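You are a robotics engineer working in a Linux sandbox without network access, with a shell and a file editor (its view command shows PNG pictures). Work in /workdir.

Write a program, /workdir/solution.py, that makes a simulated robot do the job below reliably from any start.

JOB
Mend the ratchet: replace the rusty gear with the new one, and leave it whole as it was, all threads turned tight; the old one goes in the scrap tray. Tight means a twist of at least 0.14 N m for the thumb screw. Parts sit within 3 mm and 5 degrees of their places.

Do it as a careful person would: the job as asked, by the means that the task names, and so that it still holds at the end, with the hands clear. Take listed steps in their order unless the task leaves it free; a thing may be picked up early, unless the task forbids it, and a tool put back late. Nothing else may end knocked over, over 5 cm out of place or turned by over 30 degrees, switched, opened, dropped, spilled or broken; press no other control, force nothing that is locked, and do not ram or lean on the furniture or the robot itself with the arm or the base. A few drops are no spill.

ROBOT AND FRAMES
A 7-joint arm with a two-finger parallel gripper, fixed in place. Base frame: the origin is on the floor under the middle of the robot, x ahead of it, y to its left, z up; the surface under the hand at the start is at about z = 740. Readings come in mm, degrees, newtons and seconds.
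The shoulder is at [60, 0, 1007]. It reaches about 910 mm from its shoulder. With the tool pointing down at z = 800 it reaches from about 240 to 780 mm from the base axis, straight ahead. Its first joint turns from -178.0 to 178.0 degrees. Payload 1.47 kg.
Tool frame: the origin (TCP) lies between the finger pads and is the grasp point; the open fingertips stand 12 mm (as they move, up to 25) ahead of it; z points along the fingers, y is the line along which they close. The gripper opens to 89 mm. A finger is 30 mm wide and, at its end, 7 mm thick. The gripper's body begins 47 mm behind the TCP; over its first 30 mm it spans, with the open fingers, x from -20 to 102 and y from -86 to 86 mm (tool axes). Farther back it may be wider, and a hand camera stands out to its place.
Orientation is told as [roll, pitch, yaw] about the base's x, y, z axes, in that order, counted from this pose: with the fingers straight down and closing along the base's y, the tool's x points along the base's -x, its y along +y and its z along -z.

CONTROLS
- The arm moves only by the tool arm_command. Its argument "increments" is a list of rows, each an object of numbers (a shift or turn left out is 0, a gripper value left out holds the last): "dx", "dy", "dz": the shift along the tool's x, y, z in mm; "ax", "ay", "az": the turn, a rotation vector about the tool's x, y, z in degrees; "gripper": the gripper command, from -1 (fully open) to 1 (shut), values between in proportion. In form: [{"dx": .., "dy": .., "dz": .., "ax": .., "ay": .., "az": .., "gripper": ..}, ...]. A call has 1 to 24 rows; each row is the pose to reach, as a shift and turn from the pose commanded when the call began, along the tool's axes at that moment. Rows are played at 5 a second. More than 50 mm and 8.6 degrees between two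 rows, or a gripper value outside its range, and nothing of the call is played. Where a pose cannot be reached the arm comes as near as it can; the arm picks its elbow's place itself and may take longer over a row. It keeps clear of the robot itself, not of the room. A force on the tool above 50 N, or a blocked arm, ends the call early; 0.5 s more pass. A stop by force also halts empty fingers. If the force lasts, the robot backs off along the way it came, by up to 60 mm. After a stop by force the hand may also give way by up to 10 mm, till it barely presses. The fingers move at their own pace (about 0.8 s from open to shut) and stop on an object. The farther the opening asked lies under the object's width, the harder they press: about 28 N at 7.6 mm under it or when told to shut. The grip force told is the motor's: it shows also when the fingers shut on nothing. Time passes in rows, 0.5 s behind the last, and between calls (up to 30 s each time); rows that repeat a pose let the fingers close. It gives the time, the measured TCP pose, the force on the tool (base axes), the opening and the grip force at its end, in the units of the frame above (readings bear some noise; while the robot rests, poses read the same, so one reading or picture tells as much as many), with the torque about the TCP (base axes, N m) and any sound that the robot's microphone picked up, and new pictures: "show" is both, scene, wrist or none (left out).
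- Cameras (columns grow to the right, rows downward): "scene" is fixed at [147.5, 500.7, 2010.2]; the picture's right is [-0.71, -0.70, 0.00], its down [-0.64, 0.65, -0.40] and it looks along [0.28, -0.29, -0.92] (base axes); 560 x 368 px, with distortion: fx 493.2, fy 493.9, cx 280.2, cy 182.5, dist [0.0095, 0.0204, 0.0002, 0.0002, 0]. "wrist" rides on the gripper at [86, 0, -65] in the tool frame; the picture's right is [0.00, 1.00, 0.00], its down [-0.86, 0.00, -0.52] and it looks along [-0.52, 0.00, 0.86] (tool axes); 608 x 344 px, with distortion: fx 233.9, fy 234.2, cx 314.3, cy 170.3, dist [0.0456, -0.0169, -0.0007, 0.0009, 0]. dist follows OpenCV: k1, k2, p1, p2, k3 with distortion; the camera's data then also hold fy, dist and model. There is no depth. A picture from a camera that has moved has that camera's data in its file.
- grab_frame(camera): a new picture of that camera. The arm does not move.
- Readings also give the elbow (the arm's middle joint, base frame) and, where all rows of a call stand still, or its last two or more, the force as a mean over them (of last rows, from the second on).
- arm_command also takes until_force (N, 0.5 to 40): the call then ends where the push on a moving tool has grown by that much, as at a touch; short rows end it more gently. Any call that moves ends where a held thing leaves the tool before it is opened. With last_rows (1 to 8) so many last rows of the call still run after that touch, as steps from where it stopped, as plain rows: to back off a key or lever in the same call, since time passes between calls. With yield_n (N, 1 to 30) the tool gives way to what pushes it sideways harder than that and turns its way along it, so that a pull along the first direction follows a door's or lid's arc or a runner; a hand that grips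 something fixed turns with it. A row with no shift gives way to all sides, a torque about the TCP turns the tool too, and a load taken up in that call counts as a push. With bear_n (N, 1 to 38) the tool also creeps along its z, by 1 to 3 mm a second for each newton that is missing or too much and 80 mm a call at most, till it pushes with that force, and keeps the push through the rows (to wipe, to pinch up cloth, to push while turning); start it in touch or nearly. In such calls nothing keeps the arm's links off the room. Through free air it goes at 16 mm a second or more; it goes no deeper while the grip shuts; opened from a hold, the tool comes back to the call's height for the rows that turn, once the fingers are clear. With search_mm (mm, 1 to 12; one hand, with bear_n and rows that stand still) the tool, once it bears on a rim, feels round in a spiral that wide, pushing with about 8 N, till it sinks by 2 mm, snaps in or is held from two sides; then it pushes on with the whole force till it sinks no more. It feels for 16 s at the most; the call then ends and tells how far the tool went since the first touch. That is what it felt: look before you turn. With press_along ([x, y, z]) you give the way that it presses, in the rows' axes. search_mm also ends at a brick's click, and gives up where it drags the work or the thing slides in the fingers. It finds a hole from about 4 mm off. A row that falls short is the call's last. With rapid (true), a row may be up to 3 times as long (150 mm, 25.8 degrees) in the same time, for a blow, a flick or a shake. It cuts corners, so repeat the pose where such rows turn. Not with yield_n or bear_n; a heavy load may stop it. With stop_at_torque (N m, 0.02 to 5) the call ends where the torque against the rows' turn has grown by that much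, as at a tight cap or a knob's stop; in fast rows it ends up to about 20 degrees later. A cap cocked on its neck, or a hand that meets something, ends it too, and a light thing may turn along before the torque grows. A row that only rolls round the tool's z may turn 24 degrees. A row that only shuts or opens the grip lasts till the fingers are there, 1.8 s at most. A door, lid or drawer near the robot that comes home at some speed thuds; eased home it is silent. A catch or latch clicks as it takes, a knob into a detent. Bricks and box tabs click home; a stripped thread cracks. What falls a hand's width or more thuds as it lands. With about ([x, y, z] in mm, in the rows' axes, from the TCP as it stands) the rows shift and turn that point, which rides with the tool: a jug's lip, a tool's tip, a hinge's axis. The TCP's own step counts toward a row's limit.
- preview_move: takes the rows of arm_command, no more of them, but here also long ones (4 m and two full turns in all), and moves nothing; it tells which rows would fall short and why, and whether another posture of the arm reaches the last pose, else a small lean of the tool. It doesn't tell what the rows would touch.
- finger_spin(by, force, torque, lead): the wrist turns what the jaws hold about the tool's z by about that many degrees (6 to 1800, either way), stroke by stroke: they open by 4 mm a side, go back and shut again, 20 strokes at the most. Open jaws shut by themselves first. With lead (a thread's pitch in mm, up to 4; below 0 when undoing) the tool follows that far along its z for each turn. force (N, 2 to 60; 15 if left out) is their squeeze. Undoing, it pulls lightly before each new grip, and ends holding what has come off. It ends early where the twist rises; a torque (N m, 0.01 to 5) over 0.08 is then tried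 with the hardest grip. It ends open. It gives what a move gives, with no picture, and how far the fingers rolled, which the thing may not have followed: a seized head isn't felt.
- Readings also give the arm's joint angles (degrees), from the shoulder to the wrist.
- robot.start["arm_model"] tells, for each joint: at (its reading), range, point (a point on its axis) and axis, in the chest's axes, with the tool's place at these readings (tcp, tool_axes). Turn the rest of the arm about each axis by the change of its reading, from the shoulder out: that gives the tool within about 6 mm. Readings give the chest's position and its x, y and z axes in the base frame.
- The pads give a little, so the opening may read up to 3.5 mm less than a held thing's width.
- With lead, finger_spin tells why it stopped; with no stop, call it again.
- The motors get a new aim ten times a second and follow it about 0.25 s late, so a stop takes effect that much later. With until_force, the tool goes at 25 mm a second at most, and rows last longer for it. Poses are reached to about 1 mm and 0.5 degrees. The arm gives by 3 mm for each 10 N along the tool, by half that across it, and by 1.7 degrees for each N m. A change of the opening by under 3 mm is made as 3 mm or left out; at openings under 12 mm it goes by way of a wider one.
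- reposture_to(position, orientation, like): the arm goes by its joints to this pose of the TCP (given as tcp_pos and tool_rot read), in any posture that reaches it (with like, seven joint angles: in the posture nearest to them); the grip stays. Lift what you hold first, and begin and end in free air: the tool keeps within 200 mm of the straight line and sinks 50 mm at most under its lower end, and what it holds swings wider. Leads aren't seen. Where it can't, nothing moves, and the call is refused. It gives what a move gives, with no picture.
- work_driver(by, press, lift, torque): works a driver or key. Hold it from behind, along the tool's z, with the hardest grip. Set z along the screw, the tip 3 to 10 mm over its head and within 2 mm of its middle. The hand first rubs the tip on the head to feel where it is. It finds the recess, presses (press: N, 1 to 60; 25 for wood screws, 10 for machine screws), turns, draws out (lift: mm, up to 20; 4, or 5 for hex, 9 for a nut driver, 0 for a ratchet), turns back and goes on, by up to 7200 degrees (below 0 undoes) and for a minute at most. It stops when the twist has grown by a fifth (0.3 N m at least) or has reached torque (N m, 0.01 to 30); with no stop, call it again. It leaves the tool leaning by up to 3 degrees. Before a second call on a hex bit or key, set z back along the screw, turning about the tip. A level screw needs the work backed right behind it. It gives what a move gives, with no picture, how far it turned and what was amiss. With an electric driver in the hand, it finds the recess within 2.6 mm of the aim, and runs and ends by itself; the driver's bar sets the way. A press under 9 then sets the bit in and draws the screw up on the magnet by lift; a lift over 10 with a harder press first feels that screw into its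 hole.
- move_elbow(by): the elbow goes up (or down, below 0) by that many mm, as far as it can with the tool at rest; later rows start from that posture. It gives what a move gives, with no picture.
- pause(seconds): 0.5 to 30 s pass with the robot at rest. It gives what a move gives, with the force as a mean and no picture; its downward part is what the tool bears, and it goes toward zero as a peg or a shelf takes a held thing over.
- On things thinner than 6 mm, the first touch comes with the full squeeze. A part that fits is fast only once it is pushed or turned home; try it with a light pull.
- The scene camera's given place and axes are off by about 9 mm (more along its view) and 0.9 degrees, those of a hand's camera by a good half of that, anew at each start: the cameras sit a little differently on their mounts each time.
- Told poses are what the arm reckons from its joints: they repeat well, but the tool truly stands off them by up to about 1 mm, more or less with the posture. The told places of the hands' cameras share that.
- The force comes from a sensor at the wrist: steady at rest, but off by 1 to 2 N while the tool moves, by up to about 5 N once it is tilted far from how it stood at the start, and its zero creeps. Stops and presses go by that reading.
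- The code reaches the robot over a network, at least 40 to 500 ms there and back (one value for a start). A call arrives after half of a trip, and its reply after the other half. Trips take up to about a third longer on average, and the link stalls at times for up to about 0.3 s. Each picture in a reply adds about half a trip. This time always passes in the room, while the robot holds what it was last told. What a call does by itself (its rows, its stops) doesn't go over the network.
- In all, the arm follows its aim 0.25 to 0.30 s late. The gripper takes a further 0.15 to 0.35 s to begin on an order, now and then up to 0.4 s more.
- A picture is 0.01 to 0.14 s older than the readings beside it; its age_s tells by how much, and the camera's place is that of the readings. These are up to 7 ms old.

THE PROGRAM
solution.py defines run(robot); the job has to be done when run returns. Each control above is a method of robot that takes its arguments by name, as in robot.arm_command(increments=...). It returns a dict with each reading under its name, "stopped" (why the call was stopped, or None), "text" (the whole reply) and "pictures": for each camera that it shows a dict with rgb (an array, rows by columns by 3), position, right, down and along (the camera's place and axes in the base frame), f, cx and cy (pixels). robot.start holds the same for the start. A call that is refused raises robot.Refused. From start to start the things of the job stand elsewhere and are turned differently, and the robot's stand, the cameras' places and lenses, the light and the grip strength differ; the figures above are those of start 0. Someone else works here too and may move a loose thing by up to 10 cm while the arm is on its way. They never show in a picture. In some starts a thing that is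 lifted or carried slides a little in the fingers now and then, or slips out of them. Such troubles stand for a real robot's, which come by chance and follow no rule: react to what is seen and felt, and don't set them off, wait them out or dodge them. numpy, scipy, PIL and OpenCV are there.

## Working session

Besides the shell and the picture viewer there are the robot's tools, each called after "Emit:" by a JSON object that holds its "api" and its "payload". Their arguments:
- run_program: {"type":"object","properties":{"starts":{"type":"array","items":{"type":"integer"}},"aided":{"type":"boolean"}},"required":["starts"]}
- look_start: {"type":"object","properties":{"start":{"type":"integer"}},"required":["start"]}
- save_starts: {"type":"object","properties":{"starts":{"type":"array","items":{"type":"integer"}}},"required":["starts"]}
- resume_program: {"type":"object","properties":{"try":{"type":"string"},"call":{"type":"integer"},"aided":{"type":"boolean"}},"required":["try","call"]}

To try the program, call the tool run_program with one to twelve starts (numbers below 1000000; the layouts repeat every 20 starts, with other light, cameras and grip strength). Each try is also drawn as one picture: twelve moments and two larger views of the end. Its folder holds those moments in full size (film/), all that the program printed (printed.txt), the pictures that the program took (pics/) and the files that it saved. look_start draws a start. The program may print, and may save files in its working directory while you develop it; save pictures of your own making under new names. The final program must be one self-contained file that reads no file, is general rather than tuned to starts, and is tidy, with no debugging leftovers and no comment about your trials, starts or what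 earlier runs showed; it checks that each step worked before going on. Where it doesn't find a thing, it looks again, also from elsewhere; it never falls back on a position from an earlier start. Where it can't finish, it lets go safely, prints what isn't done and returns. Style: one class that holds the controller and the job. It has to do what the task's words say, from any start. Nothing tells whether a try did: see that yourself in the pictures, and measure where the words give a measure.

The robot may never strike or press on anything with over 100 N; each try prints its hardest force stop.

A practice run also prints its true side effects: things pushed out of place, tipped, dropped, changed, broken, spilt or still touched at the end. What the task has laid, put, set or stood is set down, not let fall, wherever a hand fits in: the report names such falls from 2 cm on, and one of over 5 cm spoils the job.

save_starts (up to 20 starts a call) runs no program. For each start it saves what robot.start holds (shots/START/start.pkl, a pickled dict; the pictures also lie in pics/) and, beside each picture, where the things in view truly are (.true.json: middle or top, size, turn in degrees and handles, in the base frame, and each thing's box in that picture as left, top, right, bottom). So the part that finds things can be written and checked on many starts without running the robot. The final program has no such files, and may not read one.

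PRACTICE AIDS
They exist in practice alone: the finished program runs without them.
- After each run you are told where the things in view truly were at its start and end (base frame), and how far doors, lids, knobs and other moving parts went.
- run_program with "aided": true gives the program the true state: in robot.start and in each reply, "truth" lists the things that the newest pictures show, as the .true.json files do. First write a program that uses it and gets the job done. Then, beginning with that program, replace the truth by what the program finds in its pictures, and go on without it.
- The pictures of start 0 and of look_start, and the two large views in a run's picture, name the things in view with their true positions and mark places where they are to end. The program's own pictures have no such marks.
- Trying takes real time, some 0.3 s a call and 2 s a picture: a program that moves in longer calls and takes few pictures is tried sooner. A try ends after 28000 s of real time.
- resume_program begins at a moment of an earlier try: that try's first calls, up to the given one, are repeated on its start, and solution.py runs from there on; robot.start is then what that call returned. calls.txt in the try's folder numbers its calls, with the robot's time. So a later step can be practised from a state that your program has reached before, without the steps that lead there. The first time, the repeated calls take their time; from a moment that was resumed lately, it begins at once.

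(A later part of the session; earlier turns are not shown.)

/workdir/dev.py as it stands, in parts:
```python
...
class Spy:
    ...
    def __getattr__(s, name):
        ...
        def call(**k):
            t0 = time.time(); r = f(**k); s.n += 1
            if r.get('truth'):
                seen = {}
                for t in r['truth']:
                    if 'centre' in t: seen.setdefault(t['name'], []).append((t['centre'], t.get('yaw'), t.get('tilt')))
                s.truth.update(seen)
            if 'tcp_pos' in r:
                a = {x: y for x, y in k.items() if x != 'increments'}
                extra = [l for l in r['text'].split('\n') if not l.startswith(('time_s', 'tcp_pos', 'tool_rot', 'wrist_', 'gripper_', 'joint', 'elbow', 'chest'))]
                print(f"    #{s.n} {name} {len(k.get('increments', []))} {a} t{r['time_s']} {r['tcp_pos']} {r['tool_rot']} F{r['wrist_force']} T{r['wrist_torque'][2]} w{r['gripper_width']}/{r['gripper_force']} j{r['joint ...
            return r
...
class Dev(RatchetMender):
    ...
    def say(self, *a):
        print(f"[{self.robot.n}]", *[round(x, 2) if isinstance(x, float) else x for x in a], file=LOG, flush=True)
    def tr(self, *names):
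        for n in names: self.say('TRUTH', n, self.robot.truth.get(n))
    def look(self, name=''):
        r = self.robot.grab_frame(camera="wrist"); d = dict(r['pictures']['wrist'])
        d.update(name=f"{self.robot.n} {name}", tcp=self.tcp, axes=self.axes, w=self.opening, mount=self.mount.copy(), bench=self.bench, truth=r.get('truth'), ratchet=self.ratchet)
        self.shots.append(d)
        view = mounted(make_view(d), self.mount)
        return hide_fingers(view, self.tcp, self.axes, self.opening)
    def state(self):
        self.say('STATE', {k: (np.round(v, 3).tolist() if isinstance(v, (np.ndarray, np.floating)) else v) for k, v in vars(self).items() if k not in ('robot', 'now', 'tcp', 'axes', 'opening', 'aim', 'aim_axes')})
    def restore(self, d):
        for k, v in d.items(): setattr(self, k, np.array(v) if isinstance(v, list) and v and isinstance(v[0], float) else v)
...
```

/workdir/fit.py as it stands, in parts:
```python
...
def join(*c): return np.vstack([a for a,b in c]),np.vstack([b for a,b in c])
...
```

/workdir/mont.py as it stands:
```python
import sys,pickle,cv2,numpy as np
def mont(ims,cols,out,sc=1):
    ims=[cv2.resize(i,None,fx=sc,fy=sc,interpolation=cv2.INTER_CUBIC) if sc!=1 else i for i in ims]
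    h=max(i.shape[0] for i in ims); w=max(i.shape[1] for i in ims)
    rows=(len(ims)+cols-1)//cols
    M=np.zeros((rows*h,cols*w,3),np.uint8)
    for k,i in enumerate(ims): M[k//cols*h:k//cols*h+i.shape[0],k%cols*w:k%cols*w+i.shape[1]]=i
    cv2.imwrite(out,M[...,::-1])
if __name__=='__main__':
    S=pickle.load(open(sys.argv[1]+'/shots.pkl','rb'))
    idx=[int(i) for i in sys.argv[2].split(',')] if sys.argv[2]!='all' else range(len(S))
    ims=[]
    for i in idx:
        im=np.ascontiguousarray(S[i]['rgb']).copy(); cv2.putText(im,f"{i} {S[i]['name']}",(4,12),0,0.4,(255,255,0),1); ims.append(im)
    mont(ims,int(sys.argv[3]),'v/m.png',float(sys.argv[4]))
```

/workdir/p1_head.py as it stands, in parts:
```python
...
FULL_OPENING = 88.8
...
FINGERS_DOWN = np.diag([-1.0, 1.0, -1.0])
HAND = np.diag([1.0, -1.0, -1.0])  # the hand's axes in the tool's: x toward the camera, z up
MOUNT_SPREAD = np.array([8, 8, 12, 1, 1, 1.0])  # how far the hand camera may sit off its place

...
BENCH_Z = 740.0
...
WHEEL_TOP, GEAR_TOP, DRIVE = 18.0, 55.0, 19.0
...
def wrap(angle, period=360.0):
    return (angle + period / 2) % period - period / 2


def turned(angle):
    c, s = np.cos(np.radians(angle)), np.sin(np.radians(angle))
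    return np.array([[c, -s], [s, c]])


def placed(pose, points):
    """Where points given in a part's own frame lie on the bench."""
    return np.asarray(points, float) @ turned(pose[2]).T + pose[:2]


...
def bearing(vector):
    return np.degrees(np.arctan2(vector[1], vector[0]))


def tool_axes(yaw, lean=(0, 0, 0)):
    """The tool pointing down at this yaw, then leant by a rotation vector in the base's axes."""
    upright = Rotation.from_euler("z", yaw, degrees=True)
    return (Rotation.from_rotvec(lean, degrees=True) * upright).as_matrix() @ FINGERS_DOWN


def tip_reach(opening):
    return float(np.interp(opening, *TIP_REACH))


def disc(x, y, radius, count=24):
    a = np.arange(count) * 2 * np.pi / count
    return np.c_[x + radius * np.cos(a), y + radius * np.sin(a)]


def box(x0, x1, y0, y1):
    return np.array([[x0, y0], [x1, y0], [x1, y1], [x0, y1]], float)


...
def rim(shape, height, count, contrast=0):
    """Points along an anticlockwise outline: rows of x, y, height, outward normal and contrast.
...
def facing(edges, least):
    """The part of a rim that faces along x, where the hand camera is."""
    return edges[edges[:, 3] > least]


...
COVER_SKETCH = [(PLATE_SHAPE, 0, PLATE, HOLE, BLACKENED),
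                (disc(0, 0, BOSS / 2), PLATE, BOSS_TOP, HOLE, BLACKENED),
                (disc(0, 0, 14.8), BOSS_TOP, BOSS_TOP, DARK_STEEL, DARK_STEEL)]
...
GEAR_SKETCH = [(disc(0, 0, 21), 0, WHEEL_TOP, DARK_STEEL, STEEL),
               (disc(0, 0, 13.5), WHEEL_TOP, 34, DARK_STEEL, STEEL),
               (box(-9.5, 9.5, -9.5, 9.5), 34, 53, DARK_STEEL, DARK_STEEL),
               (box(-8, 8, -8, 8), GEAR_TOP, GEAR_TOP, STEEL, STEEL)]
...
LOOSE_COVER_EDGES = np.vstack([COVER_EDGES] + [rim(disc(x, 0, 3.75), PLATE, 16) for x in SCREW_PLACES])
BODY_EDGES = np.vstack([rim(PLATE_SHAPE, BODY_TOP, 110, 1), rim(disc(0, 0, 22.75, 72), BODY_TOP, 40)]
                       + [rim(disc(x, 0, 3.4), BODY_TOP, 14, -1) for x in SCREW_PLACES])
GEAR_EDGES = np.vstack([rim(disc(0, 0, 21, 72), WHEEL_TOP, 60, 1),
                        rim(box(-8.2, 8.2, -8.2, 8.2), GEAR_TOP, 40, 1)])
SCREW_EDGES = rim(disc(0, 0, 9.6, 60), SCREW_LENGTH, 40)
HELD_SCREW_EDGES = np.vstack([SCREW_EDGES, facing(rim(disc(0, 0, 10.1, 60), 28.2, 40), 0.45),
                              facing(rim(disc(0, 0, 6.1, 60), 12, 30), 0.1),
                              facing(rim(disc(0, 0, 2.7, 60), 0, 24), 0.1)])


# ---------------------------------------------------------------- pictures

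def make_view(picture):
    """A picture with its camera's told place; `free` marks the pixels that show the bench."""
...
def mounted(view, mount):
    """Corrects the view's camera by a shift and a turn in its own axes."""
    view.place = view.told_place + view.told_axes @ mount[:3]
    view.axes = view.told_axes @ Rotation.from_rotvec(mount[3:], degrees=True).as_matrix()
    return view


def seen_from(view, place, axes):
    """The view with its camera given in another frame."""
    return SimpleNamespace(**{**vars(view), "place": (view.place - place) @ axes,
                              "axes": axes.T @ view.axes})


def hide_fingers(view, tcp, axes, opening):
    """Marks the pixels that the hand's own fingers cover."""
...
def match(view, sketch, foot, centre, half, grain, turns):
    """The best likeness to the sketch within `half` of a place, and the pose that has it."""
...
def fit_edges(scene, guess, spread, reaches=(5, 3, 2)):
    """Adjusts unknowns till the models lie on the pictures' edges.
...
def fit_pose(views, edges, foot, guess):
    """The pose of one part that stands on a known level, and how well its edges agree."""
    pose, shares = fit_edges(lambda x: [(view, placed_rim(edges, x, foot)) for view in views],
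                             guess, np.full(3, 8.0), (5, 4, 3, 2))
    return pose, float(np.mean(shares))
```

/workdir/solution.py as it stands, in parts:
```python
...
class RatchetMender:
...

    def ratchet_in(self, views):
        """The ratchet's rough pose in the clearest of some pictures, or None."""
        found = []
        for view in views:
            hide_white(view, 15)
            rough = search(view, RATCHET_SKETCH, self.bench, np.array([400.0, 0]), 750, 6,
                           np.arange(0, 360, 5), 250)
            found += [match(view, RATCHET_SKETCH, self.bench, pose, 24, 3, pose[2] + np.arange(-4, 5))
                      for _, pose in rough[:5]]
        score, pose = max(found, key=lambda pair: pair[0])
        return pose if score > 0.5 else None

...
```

View /workdir/v/m.png

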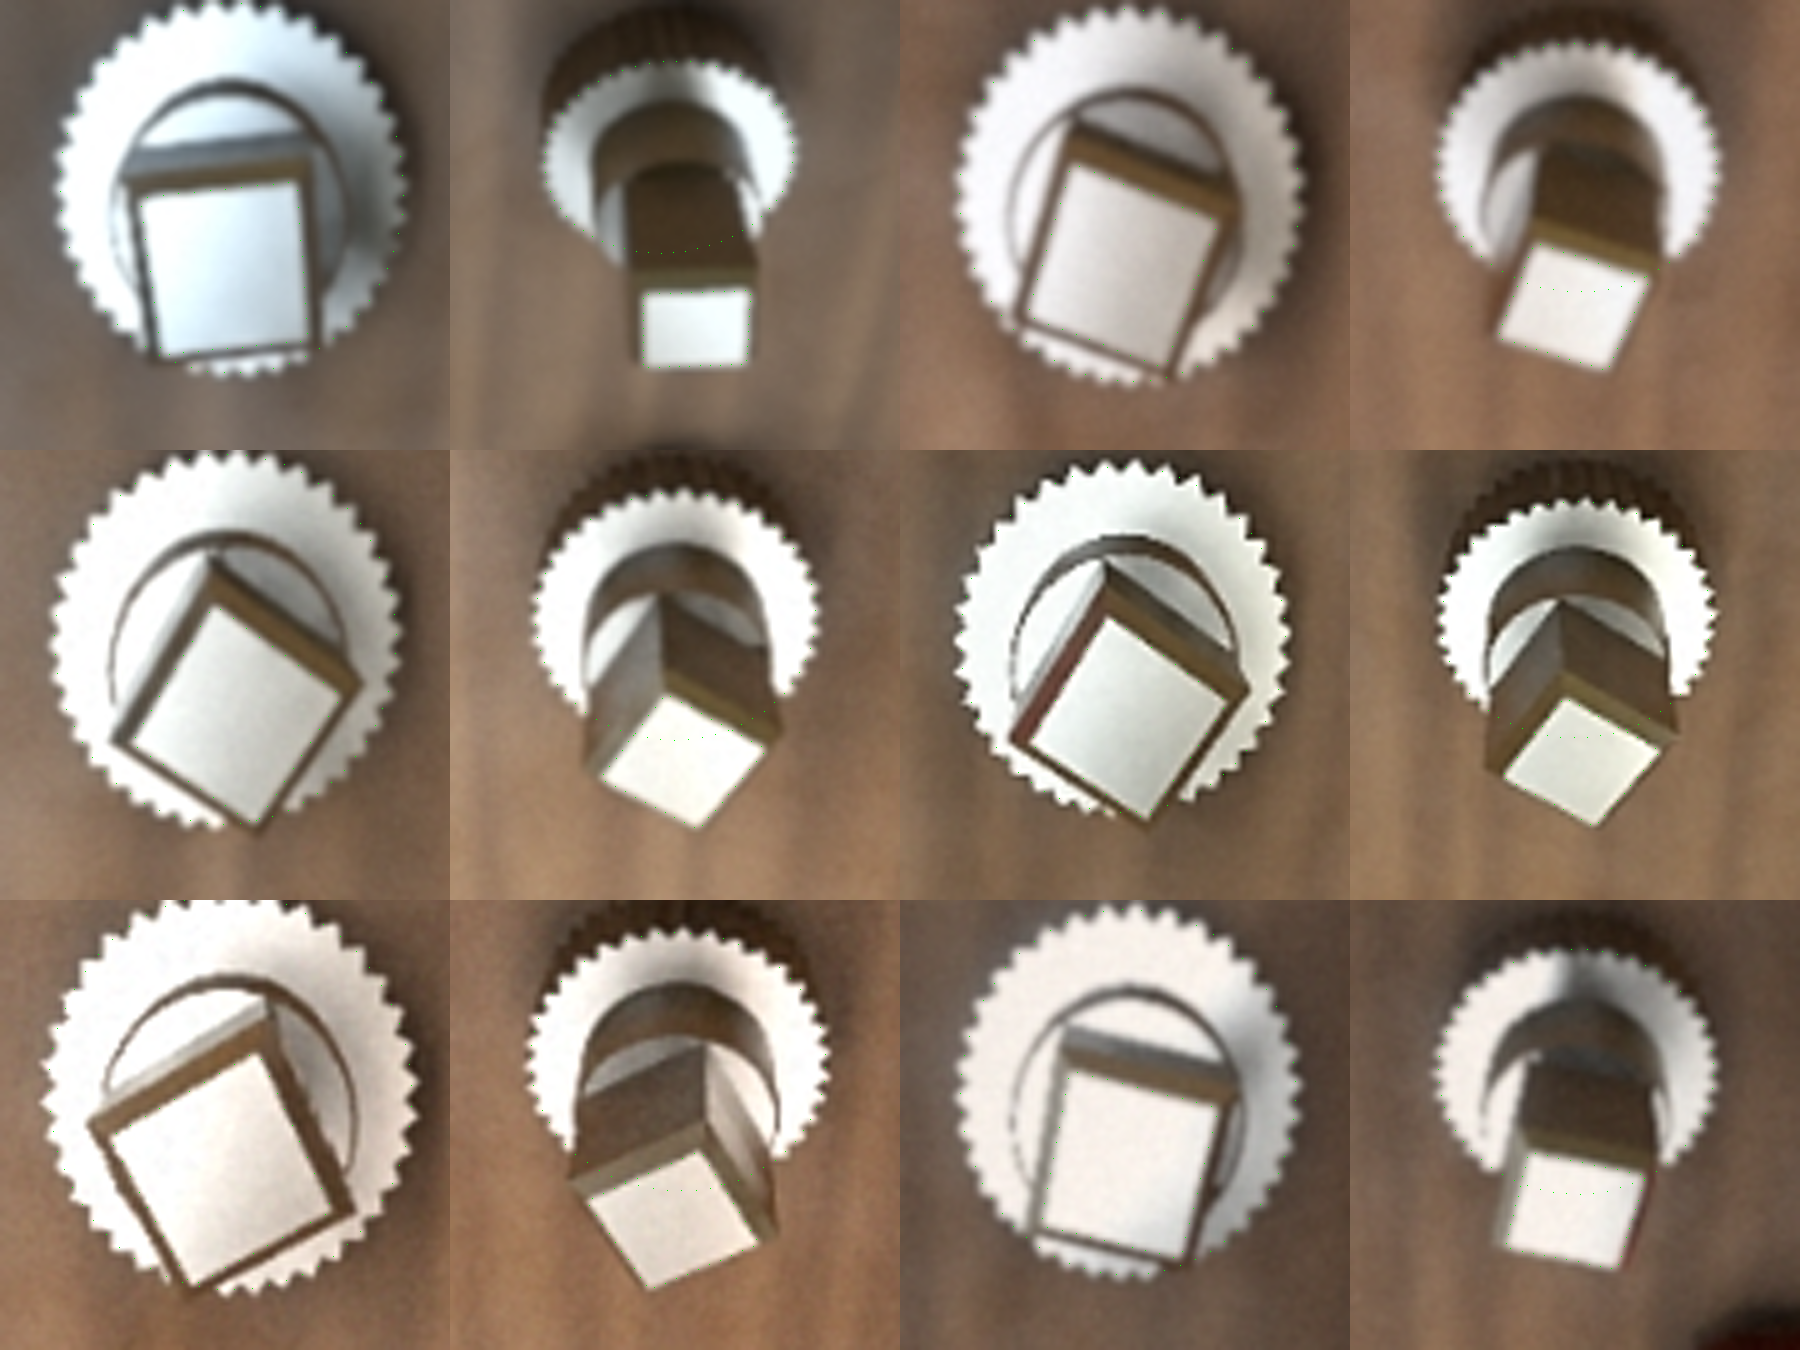

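```bash
cd /workdir && python3 - <<'EOF'
s=open('p1_head.py').read()
s=s.replace('rim(disc(0, 0, 21, 72), WHEEL_TOP, 60, 1)','rim(disc(0, 0, 21.5, 72), WHEEL_TOP, 60, 1)').replace('rim(box(-8.2, 8.2, -8.2, 8.2), GEAR_TOP, 40, 1)','rim(box(-7.55, 7.55, -7.55, 7.55), GEAR_TOP, 40, 1)')
s=s.replace('''MOUNT_SPREAD =''','''SHOULDER, ARM_LENGTH, WRIST_OUT, WRIST_UP = np.array([60.0, 0, 1007]), 635.0, 76.0, 247.0
MOUNT_SPREAD =''')
s=s.replace('''def disc(''','''def overreach(place):
    """How much too far off a point is for the tool pointing down; below 0 if within reach."""
    out = np.hypot(*(place - SHOULDER)[:2]) - WRIST_OUT
    return np.hypot(out, place[2] + WRIST_UP - SHOULDER[2]) - ARM_LENGTH


def disc(''')
s=s.replace('''def tip_reach(''','''def yaw_and_lean(axes):
    yaw = bearing(-axes[:, 0])
    return yaw, Rotation.from_matrix(axes @ tool_axes(yaw).T).as_rotvec(degrees=True)


def rotation(vector):
    return Rotation.from_rotvec(vector, degrees=True).as_matrix()


def tip_reach(''')
s=s.replace('''    upright = Rotation.from_euler("z", yaw, degrees=True)
    return (Rotation.from_rotvec(lean, degrees=True) * upright).as_matrix() @ FINGERS_DOWN''','''    return rotation(lean) @ rotation((0, 0, yaw)) @ FINGERS_DOWN''')
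s=s.replace('view.told_axes @ Rotation.from_rotvec(mount[3:], degrees=True).as_matrix()','view.told_axes @ rotation(mount[3:])')
s=s.replace('''

# ---------------------------------------------------------------- pictures''','''HELD_GEAR_EDGES = np.vstack([facing(rim(disc(0, 0, 21.3, 72), z, 60), 0.3) for z in (0, WHEEL_TOP)]
                            + [rim(box(-7.55, 7.55, -7.55, 7.55), GEAR_TOP, 40)])


# ---------------------------------------------------------------- pictures''').replace('0, 24), 0.1)])\nHELD','0, 24), 0.1)])\nHELD')
open('p1_head.py','w').write(s)
EOF
grep -n "HELD_GEAR" -B3 p1_head.py | head
cat > p2_ctrl.py <<'EOF'
# ---------------------------------------------------------------- the robot and its job

class RatchetMender:
    def __init__(self, robot):
        self.robot = robot
        self.mount = np.zeros(6)
        self.bench = BENCH_Z
        self.ratchet = self.holder = self.gear = self.tray = self.cover = None
        self.held = np.zeros(6)  # the held part's foot and tilt, in the hand's axes
        self.read(robot.start)
        view = make_view(robot.start["pictures"]["wrist"])
        self.eye_place = (view.told_place - self.tcp) @ self.axes
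        self.eye_axes = self.axes.T @ view.told_axes

    # ------------------------------------------------------------ moving

    def read(self, reply):
        """Takes in a reply. The aim, the pose last commanded, is only known through readings."""
        self.now = reply
        self.tcp = self.aim = np.array(reply["tcp_pos"], float)
        self.axes = self.aim_axes = self.goal_axes = (
            Rotation.from_euler("xyz", reply["tool_rot"], degrees=True).as_matrix() @ FINGERS_DOWN)
        self.opening = reply["gripper_width"]
        return reply

    @property
    def yaw(self):
        return yaw_and_lean(self.goal_axes)[0]

    @property
    def height(self):
        return self.tcp[2] - self.bench

    def wrist_after(self, swing, place):
        """The last joint's angle after a swing in yaw and a move to a place."""
        return self.now["joint angles"][6] - swing + wrap(bearing(place) - bearing(self.tcp))

    def move(self, place, axes=None, opening=None, step=35, rest=0, **stops):
        """Moves in a straight line, turning the way the wrist allows. True if stopped on the way."""
        start, axes = self.aim, self.goal_axes if axes is None else axes
        (yaw0, lean0), (yaw, lean) = yaw_and_lean(self.aim_axes), yaw_and_lean(axes)
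        swing = wrap(yaw - yaw0)
        if abs(swing) > 10:
            swing = min((swing - 360, swing, swing + 360), key=lambda s: abs(self.wrist_after(s, place)))
        count = int(max(np.linalg.norm(place - start) / step,
                        np.hypot(swing, np.linalg.norm(lean - lean0)) / 8)) + 1
        poses = [(start + f * (place - start), tool_axes(yaw0 + f * swing, lean0 + f * (lean - lean0)))
                 for f in np.r_[np.arange(1, count + 1) / count, np.ones(rest)]]
        stopped = any(self.play(poses[first:first + 20], opening, **stops)
                      for first in range(0, len(poses), 20))
        if not stopped or np.linalg.norm(axes - self.axes) < 0.05:
            self.goal_axes = axes
        return stopped

    def play(self, poses, opening=None, **stops):
        """Sends poses as one call. True if it was stopped; raises if the arm fell short."""
        rows = []
        for place, axes in poses:
            shift = self.aim_axes.T @ (place - self.aim)
            turn = Rotation.from_matrix(self.aim_axes.T @ axes).as_rotvec(degrees=True)
            rows.append(dict(zip(("dx", "dy", "dz", "ax", "ay", "az"), map(float, np.r_[shift, turn]))))
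            if opening is not None:
                rows[-1]["gripper"] = float(np.clip(1 - 2 * opening / FULL_OPENING, -1, 1))
        reply = self.read(self.robot.arm_command(increments=rows, **stops))
        if reply["stopped"] or "bear_n" in stops:
            return bool(reply["stopped"])
        place, axes = poses[-1]
        turn_left = Rotation.from_matrix(axes @ self.axes.T).as_rotvec(degrees=True)
        if np.linalg.norm(place - self.tcp) > 6 or np.linalg.norm(turn_left) > 3:
            raise RuntimeError("the arm can't reach a pose that the job needs")
        self.aim, self.aim_axes = (place + self.tcp) / 2, rotation(turn_left / 2) @ self.axes
        self.goal_axes = axes
        return False

    def settle(self, place, axes=None, **options):
        """Moves, then corrects till the readings agree with the goal. True if stopped on the way."""
        axes = self.goal_axes if axes is None else axes
        for _ in range(4):
            if self.move(place, axes, rest=1, **options):
                return True
            askew = np.degrees(Rotation.from_matrix(axes @ self.axes.T).magnitude())
            if np.linalg.norm(self.tcp[:2] - place[:2]) < 0.4 and askew < 0.35:
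                break
        return False

    def grip(self, opening):
        """Moves only the fingers, and waits for them."""
        axes = self.goal_axes
        self.play([(self.aim, self.aim_axes)], opening)
        self.goal_axes = axes

    def over(self, place, height):
        """The point at a height above the bench, over a place."""
        return np.r_[place[:2], self.bench + height]

    def rise(self, height, **options):
        """Goes straight up, if the tool is lower than this above the bench."""
        return self.height < height - 2 and self.move(self.over(self.aim, height), **options)

    def travel(self, place, height, yaw, opening=None):
        """Goes with an empty hand to a point, staying above everything on the bench on the way."""
        clear = max(height, 115)
        self.rise(min(clear, 180))
        self.move(self.over(place, clear), tool_axes(yaw), opening, rest=int(clear == height))
        if height < clear:
            self.move(self.over(place, height), rest=1)

    def along(self, quarter=1):
        """The yaw that puts the camera on the handle's side (1), behind (2) or on the head's (3)."""
        return self.ratchet[2] + 90 + 90 * quarter

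    # ------------------------------------------------------------ looking

    def picture(self):
        return self.robot.grab_frame(camera="wrist")["pictures"]["wrist"]

    def look(self):
        """A picture from the hand. Its camera's place also tells where the tool has come to rest."""
        view = mounted(make_view(self.picture()), self.mount)
        self.axes = view.told_axes @ self.eye_axes.T
        self.tcp = view.told_place - self.axes @ self.eye_place
        return hide_fingers(view, self.tcp, self.axes, self.opening)

    def look_at(self, place, height, yaw, back=0.0):
        """A picture from over a place, with the fingers `back` mm past it so the camera is nearer."""
        place = self.over(place[:2] + turned(yaw) @ (back, 0), height)
        while overreach(place) > 0:
            place[:2] *= 0.99
        self.travel(place, height, yaw, FULL_OPENING)
        return self.look()

    def stand_over(self, direction, yaw):
        """Takes up the elbow-up posture, high over the near side of the bench."""
        place = self.over(turned(direction) @ (430, 0), 310)
        self.rise(260)
        like = [direction, -10, 0, 115, 0, 75, wrap(180 - yaw + direction)]
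        try:
            self.read(self.robot.reposture_to(position=list(place), orientation=[0, 0, wrap(yaw)],
                                              like=like))
        except self.robot.Refused:
            self.move(place, tool_axes(yaw))
        self.grip(FULL_OPENING)

EOF
python3 - <<'EOF'
s=open('/workdir/old_p2.py').read()
t=s[s.index('    def ratchet_in'):]
open('/workdir/p2_ctrl.py','a').write(t.rstrip()+'\n')
d=open('/workdir/dev.py').read()
a=d.index("    def look(self, name=''):"); b=d.index("    def state(self)")
d=d[:a]+'''    def picture(self):
        r = self.robot.grab_frame(camera="wrist"); d = dict(r['pictures']['wrist'])
        d.update(name=f"{self.robot.n} {self.label}", w=self.opening, mount=self.mount.copy(), bench=self.bench, truth=r.get('truth'), ratchet=self.ratchet, held=self.held)
        self.shots.append(d)
        return d
    def look(self, name=''):
        import sys
        self.label = name or ' '.join(sys._getframe(k).f_code.co_name for k in (1, 2))
        v = super().look(); self.shots[-1].update(tcp=self.tcp, axes=self.axes)
        return v
'''+d[b:]
d=d.replace("'aim', 'aim_axes')})","'aim', 'aim_axes', 'goal_axes', 'eye_place', 'eye_axes', 'label')})")
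d=d.replace("if x != 'increments'}","if x not in ('increments', 'position', 'orientation', 'like')}")
d=d.replace("'elbow', 'chest'))]","'elbow', 'chest', 'mean force'))]\n                extra = [l.replace('the force on the tool changed by as much as was asked', 'TOUCH').replace(\"; the commanded pose now lies on the row's line, as far along as the tool got\", '') for l in extra]")
open('/workdir/dev.py','w').write(d)
EOF
cat > x.py <<'EOF'
def in_hand(m,edges,name=''):
    view=m.look(name); hand=m.axes@HAND
    x,sh=fit_edges(lambda x:[(seen_from(view,m.tcp+hand@x[:3],hand@rotation(x[3:])),edges)],m.held,np.r_[3,1,3,.5,3,3.],(6,4,3,2))
    m.say('in hand',name,x,np.array(sh)); return x
def pose_for(m,place,height,yaw):
    hand=tool_axes(yaw)@HAND@rotation(m.held[3:]).T
    return m.over(place,height)-hand@m.held[:3],hand@HAND
def experiment(m):
    m.restore({'mount': [5.373, 3.57, 3.262, 0.348, 0.234, -0.346], 'bench': 740.6, 'ratchet': [630.728, 91.013, 270.271], 'holder': [515.963, -104.661, 270.247]})
    v=m.look_at(m.ratchet,85,m.along(),back=15)
    m.ratchet,sh=fit_pose([v],BODY_EDGES,m.bench,m.ratchet); m.say('body',m.ratchet,sh)
    g=np.r_[485.,332,0]
    v=m.look_at(g,115,m.along(),back=10)
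    s,g=match(v,GEAR_SKETCH,m.bench,g,50,1.2,np.arange(0,90,7.5)); g,sh=fit_pose([v],GEAR_EDGES,m.bench,g); m.say('gear',s,g,sh); m.tr('new gear')
    yaw=m.along()+wrap(g[2]-m.along(),90)
    m.travel(g,90,yaw,opening=40); m.settle(m.over(g,61),until_force=6)
    m.held=np.r_[0,0,-m.height,0,0,0.]
    in_hand(m,HELD_GEAR_EDGES,'gear open'); m.grip(0); in_hand(m,HELD_GEAR_EDGES,'gear gripped')
    m.rise(61+60,step=12); in_hand(m,HELD_GEAR_EDGES,'gear lifted'); m.tr('new gear')
    m.move(*pose_for(m,m.ratchet,60,m.along()),step=25); in_hand(m,HELD_GEAR_EDGES,'gear over')
    m.settle(*pose_for(m,m.ratchet,43,m.along())); in_hand(m,HELD_GEAR_EDGES,'gear near'); m.tr('new gear')
    m.move(*pose_for(m,m.ratchet,15,m.along()),step=2,until_force=4); m.look('gear in'); m.tr('new gear')
    if m.height+m.held[2]>23:
        m.play([(m.aim,m.aim_axes)]*3,bear_n=8,search_mm=3); m.look('searched'); m.tr('new gear')
    m.grip(40); m.rise(115)
    v=m.look_at(m.ratchet,115,m.along(),back=15); m.tr('new gear','ratchet body')
    m.say('gear seen',*fit_pose([v],GEAR_EDGES,m.bench+19,m.ratchet)); m.say('body',*fit_pose([v],BODY_EDGES,m.bench,m.ratchet))
    c=np.r_[placed(m.ratchet,(190,-190)),m.ratchet[2]]
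    v=m.look_at(c,100,m.along(),back=0)
    s,c=match(v,COVER_SKETCH,m.bench,c,50,1.2,c[2]+np.arange(-10,11,4)); c,sh=fit_pose([v],LOOSE_COVER_EDGES,m.bench,c); m.say('cover',s,c,sh); m.tr('cover plate')
    m.travel(c,60,c[2]+180,opening=56); m.settle(m.over(c,31),until_force=6)
    m.held=np.r_[0,0,-m.height,0,0,0.]
    in_hand(m,LOOSE_COVER_EDGES,'cover open'); m.grip(0)
    m.rise(31+82,step=12); m.held=in_hand(m,LOOSE_COVER_EDGES,'cover lifted')
    m.move(*pose_for(m,m.ratchet,82,m.along()),step=25); m.held=in_hand(m,LOOSE_COVER_EDGES,'cover over')
    m.settle(*pose_for(m,m.ratchet,79,m.along())); m.tr('cover plate')
    m.move(*pose_for(m,m.ratchet,42,m.along()),step=3,until_force=4); m.tr('cover plate')
    m.settle(*pose_for(m,m.ratchet,42,m.along()),until_force=4);in_hand(m,LOOSE_COVER_EDGES,'cover near'); m.tr('cover plate')
    m.move(*pose_for(m,m.ratchet,33,m.along()),step=1.5,until_force=4); m.look('cover on'); m.tr('cover plate')
    m.grip(56); m.rise(115)
    v=m.look_at(m.ratchet,105,m.along(),back=10); m.tr('cover plate','ratchet body','new gear')
    m.say('cover seen',*fit_pose([v],LOOSE_COVER_EDGES,m.bench+38,m.ratchet), m.ratchet); m.state()
    h=placed(m.holder,(-30,0))
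    v=m.look_at(h,100,m.along(),back=30); p,sh=fit_pose([v],SCREW_EDGES,m.bench+8,np.r_[h,0]); m.say('screw',p,h,sh)
    m.travel(p,80,m.along(),opening=36); m.settle(m.over(p,58),until_force=6); m.held=np.r_[0,0,8-m.height,0,0,0.]
    m.grip(0); m.rise(130,step=12); m.held=in_hand(m,HELD_SCREW_EDGES,'screw lifted'); m.held[5]=0; m.tr('thumb screw')
    h=placed(m.ratchet,(52,0))
    m.move(*pose_for(m,h,80,m.along()),step=25); m.settle(*pose_for(m,h,48,m.along())); in_hand(m,HELD_SCREW_EDGES,'screw near'); m.tr('thumb screw'); m.state()
    m.move(*pose_for(m,h,32,m.along()),step=1.5,until_force=4); m.look('screw in'); m.tr('thumb screw','cover plate')
EOF
cat p1_head.py p2_ctrl.py dev.py x.py > solution.py; python3 -c "import solution"
```

```text
171-HELD_SCREW_EDGES = np.vstack([SCREW_EDGES, facing(rim(disc(0, 0, 10.1, 60), 28.2, 40), 0.45),
172-                              facing(rim(disc(0, 0, 6.1, 60), 12, 30), 0.1),
173-                              facing(rim(disc(0, 0, 2.7, 60), 0, 24), 0.1)])
174:HELD_GEAR_EDGES = np.vstack([facing(rim(disc(0, 0, 21.3, 72), z, 60), 0.3) for z in (0, WHEEL_TOP)]
```

Emit:
{"api": "resume_program", "payload": {"try": "008_start13", "call": 143, "aided": true}}

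```text
start 13: the program ran to its end; ended at 617 s after 75 calls; force stops 0; side effects: rt screw0 is still touched; picture: runs/009_start13/film.png
truly, at the start (base frame, mm): new gear middle [485.0, 332.0, 767.0], turned -117.0 degrees; cover plate middle [630.0, 83.0, 785.0], turned -90.0 degrees; thumb screw middle [630.0, 132.0, 791.0], turned -90.0 degrees; thumb screw middle [630.0, 38.0, 791.0], turned -90.0 degrees; rusty gear middle [630.0, 90.0, 786.0], turned -90.0 degrees; scrap tray top [658.0, 250.0, 744.0], turned 72.0 degrees; ratchet body middle [630.0, -83.0, 765.0], turned -90.0 degrees
truly, at the end (base frame, mm): new gear middle [631.0, 90.0, 786.0], turned -90.0 degrees; cover plate middle [450.0, -36.0, 747.0], turned -87.0 degrees; thumb screw middle [630.0, 38.0, 797.0], turned 88.0 degrees; scrap tray top [658.0, 250.0, 744.0], turned 72.0 degrees; ratchet body middle [630.0, -84.0, 765.0], turned -90.0 degrees; scrap tray middle [658.0, 250.0, 752.0], turned 72.0 degrees; ratchet leaflet middle [869.0, 0.0, 873.0], turned -86.0 degrees
```

```bash
cd /workdir && python3 mont.py runs/009_start13 all 4 0.75 && cat runs/009_start13/log.txt | cut -c1-230 
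```

```text
    #1 arm_command 2 {} t524.9 [630.8, 20.5, 855.2] [-0.1, -0.1, -89.8] F[-0.2, 0.1, 0.4] T0.0 w88.8/0.0 j27.9,-77.4 (2s)
    #2 arm_command 20 {} t529.5 [631.4, 94.6, 855.9] [0.0, -0.2, 113.4] F[-0.4, 0.1, 0.4] T0.0 w88.8/0.1 j1.4,76.3 (4s)
    #3 arm_command 3 {} t531.0 [630.9, 105.6, 855.8] [0.0, 0.0, 90.2] F[-0.2, 0.2, 0.5] T0.0 w88.8/0.1 j-0.7,100.1 (1s)
    #4 arm_command 2 {} t532.1 [630.3, 106.2, 824.9] [0.1, 0.0, 90.2] F[-0.2, 0.1, 0.7] T0.01 w88.8/0.1 j-0.8,100.0 (1s)
[5] body [630.71  91.01 270.24] 0.94
    #6 arm_command 1 {} t533.3 [629.8, 106.0, 855.5] [0.0, 0.0, 90.2] F[-0.2, -0.1, 0.2] T0.0 w88.8/0.1 j-0.9,100.0 (1s)
    #7 arm_command 9 {} t535.9 [484.4, 342.0, 855.2] [0.1, 0.0, 90.2] F[-0.2, -0.1, 0.5] T0.0 w88.8/0.0 j5.8,130.4 (2s)
[8] gear 0.83 [485.33 333.57  63.54] 0.9
[8] TRUTH new gear [([485.0, 332.0, 767.0], -117.0, 0)]
    #9 arm_command 4 {} t537.8 [485.4, 333.5, 855.4] [-0.2, -0.2, 63.6] F[0.0, 0.0, 0.5] T0.01 w40.4/0.0 j1.4,155.0 (1s)
    #10 arm_command 2 {} t539.0 [485.6, 333.1, 830.4] [-0.1, 0.1, 63.7] F[-0.2, 0.1, 0.4] T0.01 w40.4/0.0 j1.3,155.0 (1s)
    #11 arm_command 2 {'until_force': 6} t541.0 [485.4, 333.3, 801.5] [-0.1, 0.1, 63.7] F[-0.1, -0.2, 0.6] T0.0 w40.0/0.1 j1.2,155.0 (1s)
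[12] in hand gear open [ -0.69  -0.2  -61.55  -0.12  -0.38   0.08] [0.91]
    #13 arm_command 1 {} t542.8 [485.4, 333.3, 801.7] [-0.1, 0.0, 63.7] F[-0.4, -0.2, 0.6] T0.0 w18.8/22.1 j1.2,155.0 (2s)
[14] in hand gear gripped [ -0.65  -0.11 -61.6   -0.03  -0.38   0.36] [0.89]
    #15 arm_command 5 {} t544.8 [484.8, 333.0, 861.5] [-0.1, 0.2, 63.8] F[-0.2, -0.1, -2.8] T0.0 w18.8/21.5 j1.1,154.8 (2s)
[16] in hand gear lifted [ -1.15   0.11 -61.62   0.05   0.12   0.04] [0.91]
[16] TRUTH new gear [([485.0, 332.0, 827.0], -116.0, 0)]
    #17 arm_command 12 {} t548.2 [630.1, 91.2, 861.0] [0.1, -0.3, 89.9] F[-0.1, 0.4, -3.0] T0.01 w18.8/22.3 j-1.2,98.4 (3s)
[18] in hand gear over [ -1.13   0.07 -61.59   0.02   0.19   0.15] [0.83]
    #19 arm_command 2 {} t549.6 [630.7, 90.6, 844.0] [-0.1, -0.2, 90.3] F[0.0, -0.1, -2.9] T0.0 w18.8/21.7 j-1.3,98.0 (2s)
    #20 arm_command 2 {} t550.8 [630.7, 90.6, 844.0] [-0.1, -0.2, 90.3] F[-0.1, -0.1, -2.8] T0.01 w18.8/21.7 j-1.3,98.0 (2s)
    #21 arm_command 2 {} t551.9 [630.5, 91.2, 844.6] [0.0, 0.3, 90.3] F[0.0, -0.2, -2.8] T0.0 w18.8/22.1 j-1.5,98.5 (2s)
[22] in hand gear near [ -1.23   0.07 -61.76   0.03   0.07   0.32] [0.88]
[22] TRUTH new gear [([630.0, 90.0, 810.0], -90.0, 0)]
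    #23 arm_command 15 {'until_force': 4} t555.9 [630.5, 91.3, 820.9] [0.0, 0.3, 90.3] F[-0.4, -0.3, -1.8] T0.01 w18.8/21.9 j-1.5,98.5 (4s) stopped in row 15: TOUCH
[24] TRUTH new gear [([630.0, 90.0, 787.0], -90.0, 0)]
    #25 arm_command 1 {} t557.6 [630.6, 91.3, 821.0] [0.0, 0.3, 90.3] F[-0.3, -0.2, 0.5] T0.01 w40.4/0.0 j-1.5,98.5 (1s)
    #26 arm_command 1 {} t558.7 [630.7, 90.9, 856.0] [-0.1, -0.2, 90.3] F[-0.3, -0.1, 0.3] T-0.01 w40.4/0.0 j-1.5,98.0 (1s)
    #27 arm_command 2 {} t560.4 [630.5, 105.9, 855.8] [-0.1, -0.2, 90.1] F[-0.2, 0.0, 0.3] T0.01 w88.8/0.0 j-1.3,99.8 (1s)
[28] TRUTH new gear [([630.0, 90.0, 786.0], -90.0, 0)]
[28] TRUTH ratchet body [([630.0, -83.0, 765.0], -90.0, 0)]
[28] gear seen [630.51  91.63 270.29] 0.79
[28] body [630.53  90.8  270.27] 0.96
    #29 arm_command 8 {} t562.9 [440.8, -99.1, 855.3] [0.1, -0.2, 90.1] F[-0.2, 0.2, 0.5] T-0.01 w88.8/0.0 j-12.0,76.0 (1s)
    #30 arm_command 2 {} t564.0 [441.3, -99.4, 840.9] [0.2, -0.1, 90.1] F[0.0, -0.2, 0.5] T0.01 w88.8/0.0 j-12.0,75.7 (1s)
[31] cover 0.7 [ 441.78 -100.02  269.99] 0.9
[31] TRUTH cover plate [([441.0, -107.0, 747.0], -90.0, 0)]
    #32 arm_command 1 {} t565.3 [441.4, -99.9, 855.7] [0.2, -0.1, 90.1] F[-0.1, 0.0, 0.2] T0.0 w88.8/0.0 j-11.9,76.1 (1s)
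    #33 arm_command 1 {} t566.8 [441.3, -99.8, 855.7] [0.2, -0.1, 90.1] F[0.1, -0.1, 0.2] T0.0 w56.0/0.1 j-11.9,76.1 (1s)
    #34 arm_command 3 {} t568.1 [441.8, -100.2, 800.3] [-0.3, 0.4, 90.1] F[0.1, 0.0, 0.5] T0.0 w56.0/0.2 j-11.7,74.7 (1s)
    #35 arm_command 2 {'until_force': 6} t570.2 [441.8, -100.5, 772.0] [0.1, -0.1, 90.1] F[0.2, -0.1, 0.4] T0.01 w56.0/0.1 j-11.1,72.2 (1s)
    #36 arm_command 2 {'until_force': 6} t571.3 [441.8, -100.5, 772.1] [0.1, -0.1, 90.1] F[0.1, -0.2, 0.3] T0.01 w56.0/0.1 j-11.1,72.3 (1s)
    #37 arm_command 2 {'until_force': 6} t572.4 [441.9, -100.5, 771.1] [0.1, -0.1, 90.1] F[0.0, -0.2, 0.3] T0.01 w56.0/0.0 j-11.0,72.2 (1s)
    #38 arm_command 2 {'until_force': 6} t573.5 [442.4, -99.3, 771.1] [-0.2, 0.2, 89.9] F[-0.3, 0.0, 0.2] T0.0 w56.0/0.0 j-11.1,73.1 (1s)
[39] in hand cover open [ -2.99   1.17 -33.22   0.05   1.86  -0.86] [0.15]
    #40 arm_command 1 {} t575.7 [442.2, -99.2, 771.8] [-0.1, 0.1, 89.8] F[-0.1, 0.2, 0.3] T0.0 w0.0/17.1 j-11.1,73.2 (1s)
    #41 arm_command 7 {} t577.8 [441.5, -100.0, 854.3] [-0.2, 0.2, 89.9] F[-0.2, -0.1, 0.3] T0.0 w0.0/17.0 j-11.8,76.7 (2s)
[42] in hand cover lifted [ -1.21   0.26 -31.89  -0.02   1.43   1.13] [0.34]
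    #43 arm_command 11 {} t581.0 [630.6, 91.1, 854.3] [0.3, 1.2, 89.2] F[0.0, -0.3, 0.4] T0.01 w0.0/16.0 j-2.0,100.4 (2s)
[44] in hand cover over [ -2.49   1.33 -34.34   0.1   -0.96  -1.74] [0.38]
    #45 arm_command 2 {} t582.4 [629.9, 87.2, 853.9] [0.1, -0.8, 91.7] F[-0.4, 0.1, 0.3] T0.0 w0.0/16.4 j-1.0,95.8 (1s)
    #46 arm_command 2 {} t583.5 [630.0, 87.5, 854.0] [0.1, -0.8, 91.7] F[-0.3, 0.1, 0.3] T0.0 w0.0/16.5 j-1.0,95.8 (1s)
    #47 arm_command 2 {} t584.6 [629.0, 87.5, 854.0] [0.1, -0.8, 92.2] F[-0.4, -0.2, 0.3] T0.01 w0.0/16.9 j-0.9,95.4 (1s)
    #48 arm_command 2 {} t585.7 [630.0, 88.5, 854.0] [0.0, -1.3, 92.2] F[-0.3, 0.0, 0.0] T0.0 w0.0/16.8 j-0.7,94.9 (1s)
[48] TRUTH cover plate [([450.0, -36.0, 747.0], -87.0, 0)]
    #49 arm_command 13 {'until_force': 4} t587.8 [629.8, 88.6, 839.4] [0.1, -1.3, 92.2] F[-0.5, -0.2, 1.0] T0.0 w0.0/16.8 j-0.7,94.9 (2s) stopped in row 7: TOUCH
[49] TRUTH cover plate [([450.0, -36.0, 747.0], -87.0, 0)]
    #50 arm_command 2 {'until_force': 4} t589.0 [630.0, 88.4, 839.4] [0.1, -1.3, 92.2] F[-0.8, -0.1, 1.1] T0.0 w0.0/17.4 j-0.8,94.9 (1s) stopped in row 1: TOUCH
[51] in hand cover near [ -4.67   0.06 -37.14   0.02  -1.66  -1.85] [0.5]
[51] TRUTH cover plate [([450.0, -36.0, 747.0], -87.0, 0)]
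    #52 arm_command 20 {'until_force': 4} t590.6 [629.9, 88.4, 839.4] [0.1, -1.3, 92.2] F[-0.7, -0.1, 1.0] T0.0 w0.0/16.7 j-0.8,94.8 (1s) stopped in row 3: TOUCH
[53] TRUTH cover plate [([450.0, -36.0, 747.0], -87.0, 0)]
    #54 arm_command 1 {} t592.6 [630.1, 88.6, 839.3] [0.0, -0.9, 92.1] F[-0.3, 0.1, 0.3] T0.01 w56.0/0.1 j-1.0,95.3 (1s)
    #55 arm_command 1 {} t593.6 [630.0, 88.1, 855.1] [-0.1, -0.9, 91.6] F[-0.1, 0.0, 0.5] T0.0 w56.0/0.1 j-1.2,95.8 (1s)
    #56 arm_command 1 {} t595.1 [630.2, 100.9, 855.5] [-0.1, 0.0, 90.1] F[-0.3, 0.0, 0.4] T0.01 w88.8/0.1 j-1.6,99.4 (1s)
    #57 arm_command 2 {} t596.2 [631.1, 101.1, 845.6] [0.0, 0.0, 90.1] F[-0.2, -0.1, 0.3] T0.0 w88.8/0.0 j-1.6,99.4 (1s)
[58] TRUTH cover plate [([450.0, -36.0, 747.0], -87.0, 0)]
[58] TRUTH ratchet body [([630.0, -83.0, 765.0], -90.0, 0)]
[58] TRUTH new gear [([630.0, 90.0, 786.0], -90.0, 0)]
[58] cover seen [631.19  90.57 269.21] 0.45 [630.71  91.01 270.24]
[58] STATE {'mount': [5.373, 3.57, 3.262, 0.348, 0.234, -0.346], 'bench': 740.6, 'ratchet': [630.707, 91.015, 270.236], 'holder': [515.963, -104.661, 270.247], 'gear': None, 'tray': None, 'cover': None, 'held': [-2.491, 1.327, -34
    #59 arm_command 1 {} t597.4 [630.1, 100.9, 855.6] [-0.1, 0.0, 90.1] F[-0.5, -0.1, 0.1] T0.01 w88.8/0.1 j-1.6,99.4 (1s)
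    #60 arm_command 6 {} t599.4 [516.1, -45.2, 855.7] [0.0, 0.1, 90.3] F[-0.3, 0.0, 0.2] T0.0 w88.8/0.1 j-7.4,83.2 (1s)
    #61 arm_command 2 {} t600.5 [516.0, -45.4, 841.3] [0.1, 0.1, 90.3] F[-0.2, 0.0, 0.4] T0.01 w88.8/0.1 j-7.3,83.1 (1s)
[62] screw [515.97 -74.9   -0.06] [515.83 -74.66] 1.0
    #63 arm_command 1 {} t601.7 [516.4, -45.1, 855.5] [0.0, 0.2, 90.3] F[-0.3, 0.1, 0.2] T-0.01 w88.8/0.0 j-7.4,83.3 (1s)
    #64 arm_command 1 {} t603.1 [516.1, -75.2, 855.5] [0.1, -0.3, 90.5] F[-0.3, 0.1, 0.5] T0.01 w35.6/0.0 j-8.9,78.5 (1s)
    #65 arm_command 2 {} t604.3 [515.7, -74.3, 820.4] [0.0, 0.2, 90.5] F[-0.3, -0.2, 0.4] T0.0 w35.6/0.1 j-8.8,78.5 (1s)
    #66 arm_command 2 {'until_force': 6} t606.1 [516.0, -74.3, 798.6] [0.1, -0.1, 90.2] F[-0.1, -0.3, 0.6] T0.01 w35.6/0.1 j-8.5,77.8 (1s)
    #67 arm_command 2 {'until_force': 6} t607.2 [516.0, -75.3, 798.8] [0.1, -0.1, 90.2] F[-0.1, -0.1, 0.6] T0.0 w35.6/0.0 j-8.5,77.7 (1s)
    #68 arm_command 1 {} t608.7 [516.0, -75.3, 798.7] [0.1, -0.1, 90.2] F[-0.1, 0.0, 0.6] T0.0 w20.8/21.6 j-8.5,77.7 (1s)
    #69 arm_command 6 {} t610.6 [515.5, -74.8, 870.7] [0.1, -0.1, 90.2] F[0.0, -0.1, 0.1] T0.01 w20.8/22.0 j-9.3,79.4 (1s)
[70] in hand screw lifted [ -1.61   0.12 -50.95   0.06   0.12  -0.14] [0.96]
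[70] TRUTH thumb screw [([515.0, -75.0, 840.0], 88.0, 0), ([516.0, -135.0, 768.0], 87.0, 0)]
    #71 arm_command 7 {} t613.0 [631.0, 38.2, 870.8] [-0.2, 0.0, 90.1] F[-0.1, 0.1, -0.2] T0.0 w20.8/21.9 j-4.3,92.3 (2s)
    #72 arm_command 2 {} t614.1 [631.0, 37.3, 839.5] [0.1, 0.4, 90.1] F[-0.2, 0.2, 0.1] T0.01 w20.8/21.9 j-4.4,92.4 (1s)
[73] in hand screw near [ -0.97   0.01 -50.59   0.04  -0.3   -0.05] [0.8]
[73] TRUTH thumb screw [([630.0, 37.0, 809.0], 88.0, 1), ([516.0, -135.0, 768.0], 87.0, 0)]
[73] STATE {'mount': [5.373, 3.57, 3.262, 0.348, 0.234, -0.346], 'bench': 740.6, 'ratchet': [630.707, 91.015, 270.236], 'holder': [515.963, -104.661, 270.247], 'gear': None, 'tray': None, 'cover': None, 'held': [-1.61, 0.12, -50.9
    #74 arm_command 11 {'until_force': 4} t616.9 [630.9, 38.2, 827.9] [0.2, 0.4, 90.2] F[-1.4, 1.2, 1.6] T0.02 w20.8/21.9 j-4.4,92.4 (2s) stopped in row 9: TOUCH
[75] TRUTH thumb screw [([630.0, 38.0, 797.0], 88.0, 0), ([516.0, -135.0, 768.0], 87.0, 0)]
[75] TRUTH cover plate [([450.0, -36.0, 747.0], -87.0, 0)]
[75] STATE {'mount': [5.373, 3.57, 3.262, 0.348, 0.234, -0.346], 'bench': 740.6, 'ratchet': [630.707, 91.015, 270.236], 'holder': [515.963, -104.661, 270.247], 'gear': None, 'tray': None, 'cover': None, 'held': [-1.61, 0.12, -50.9
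```

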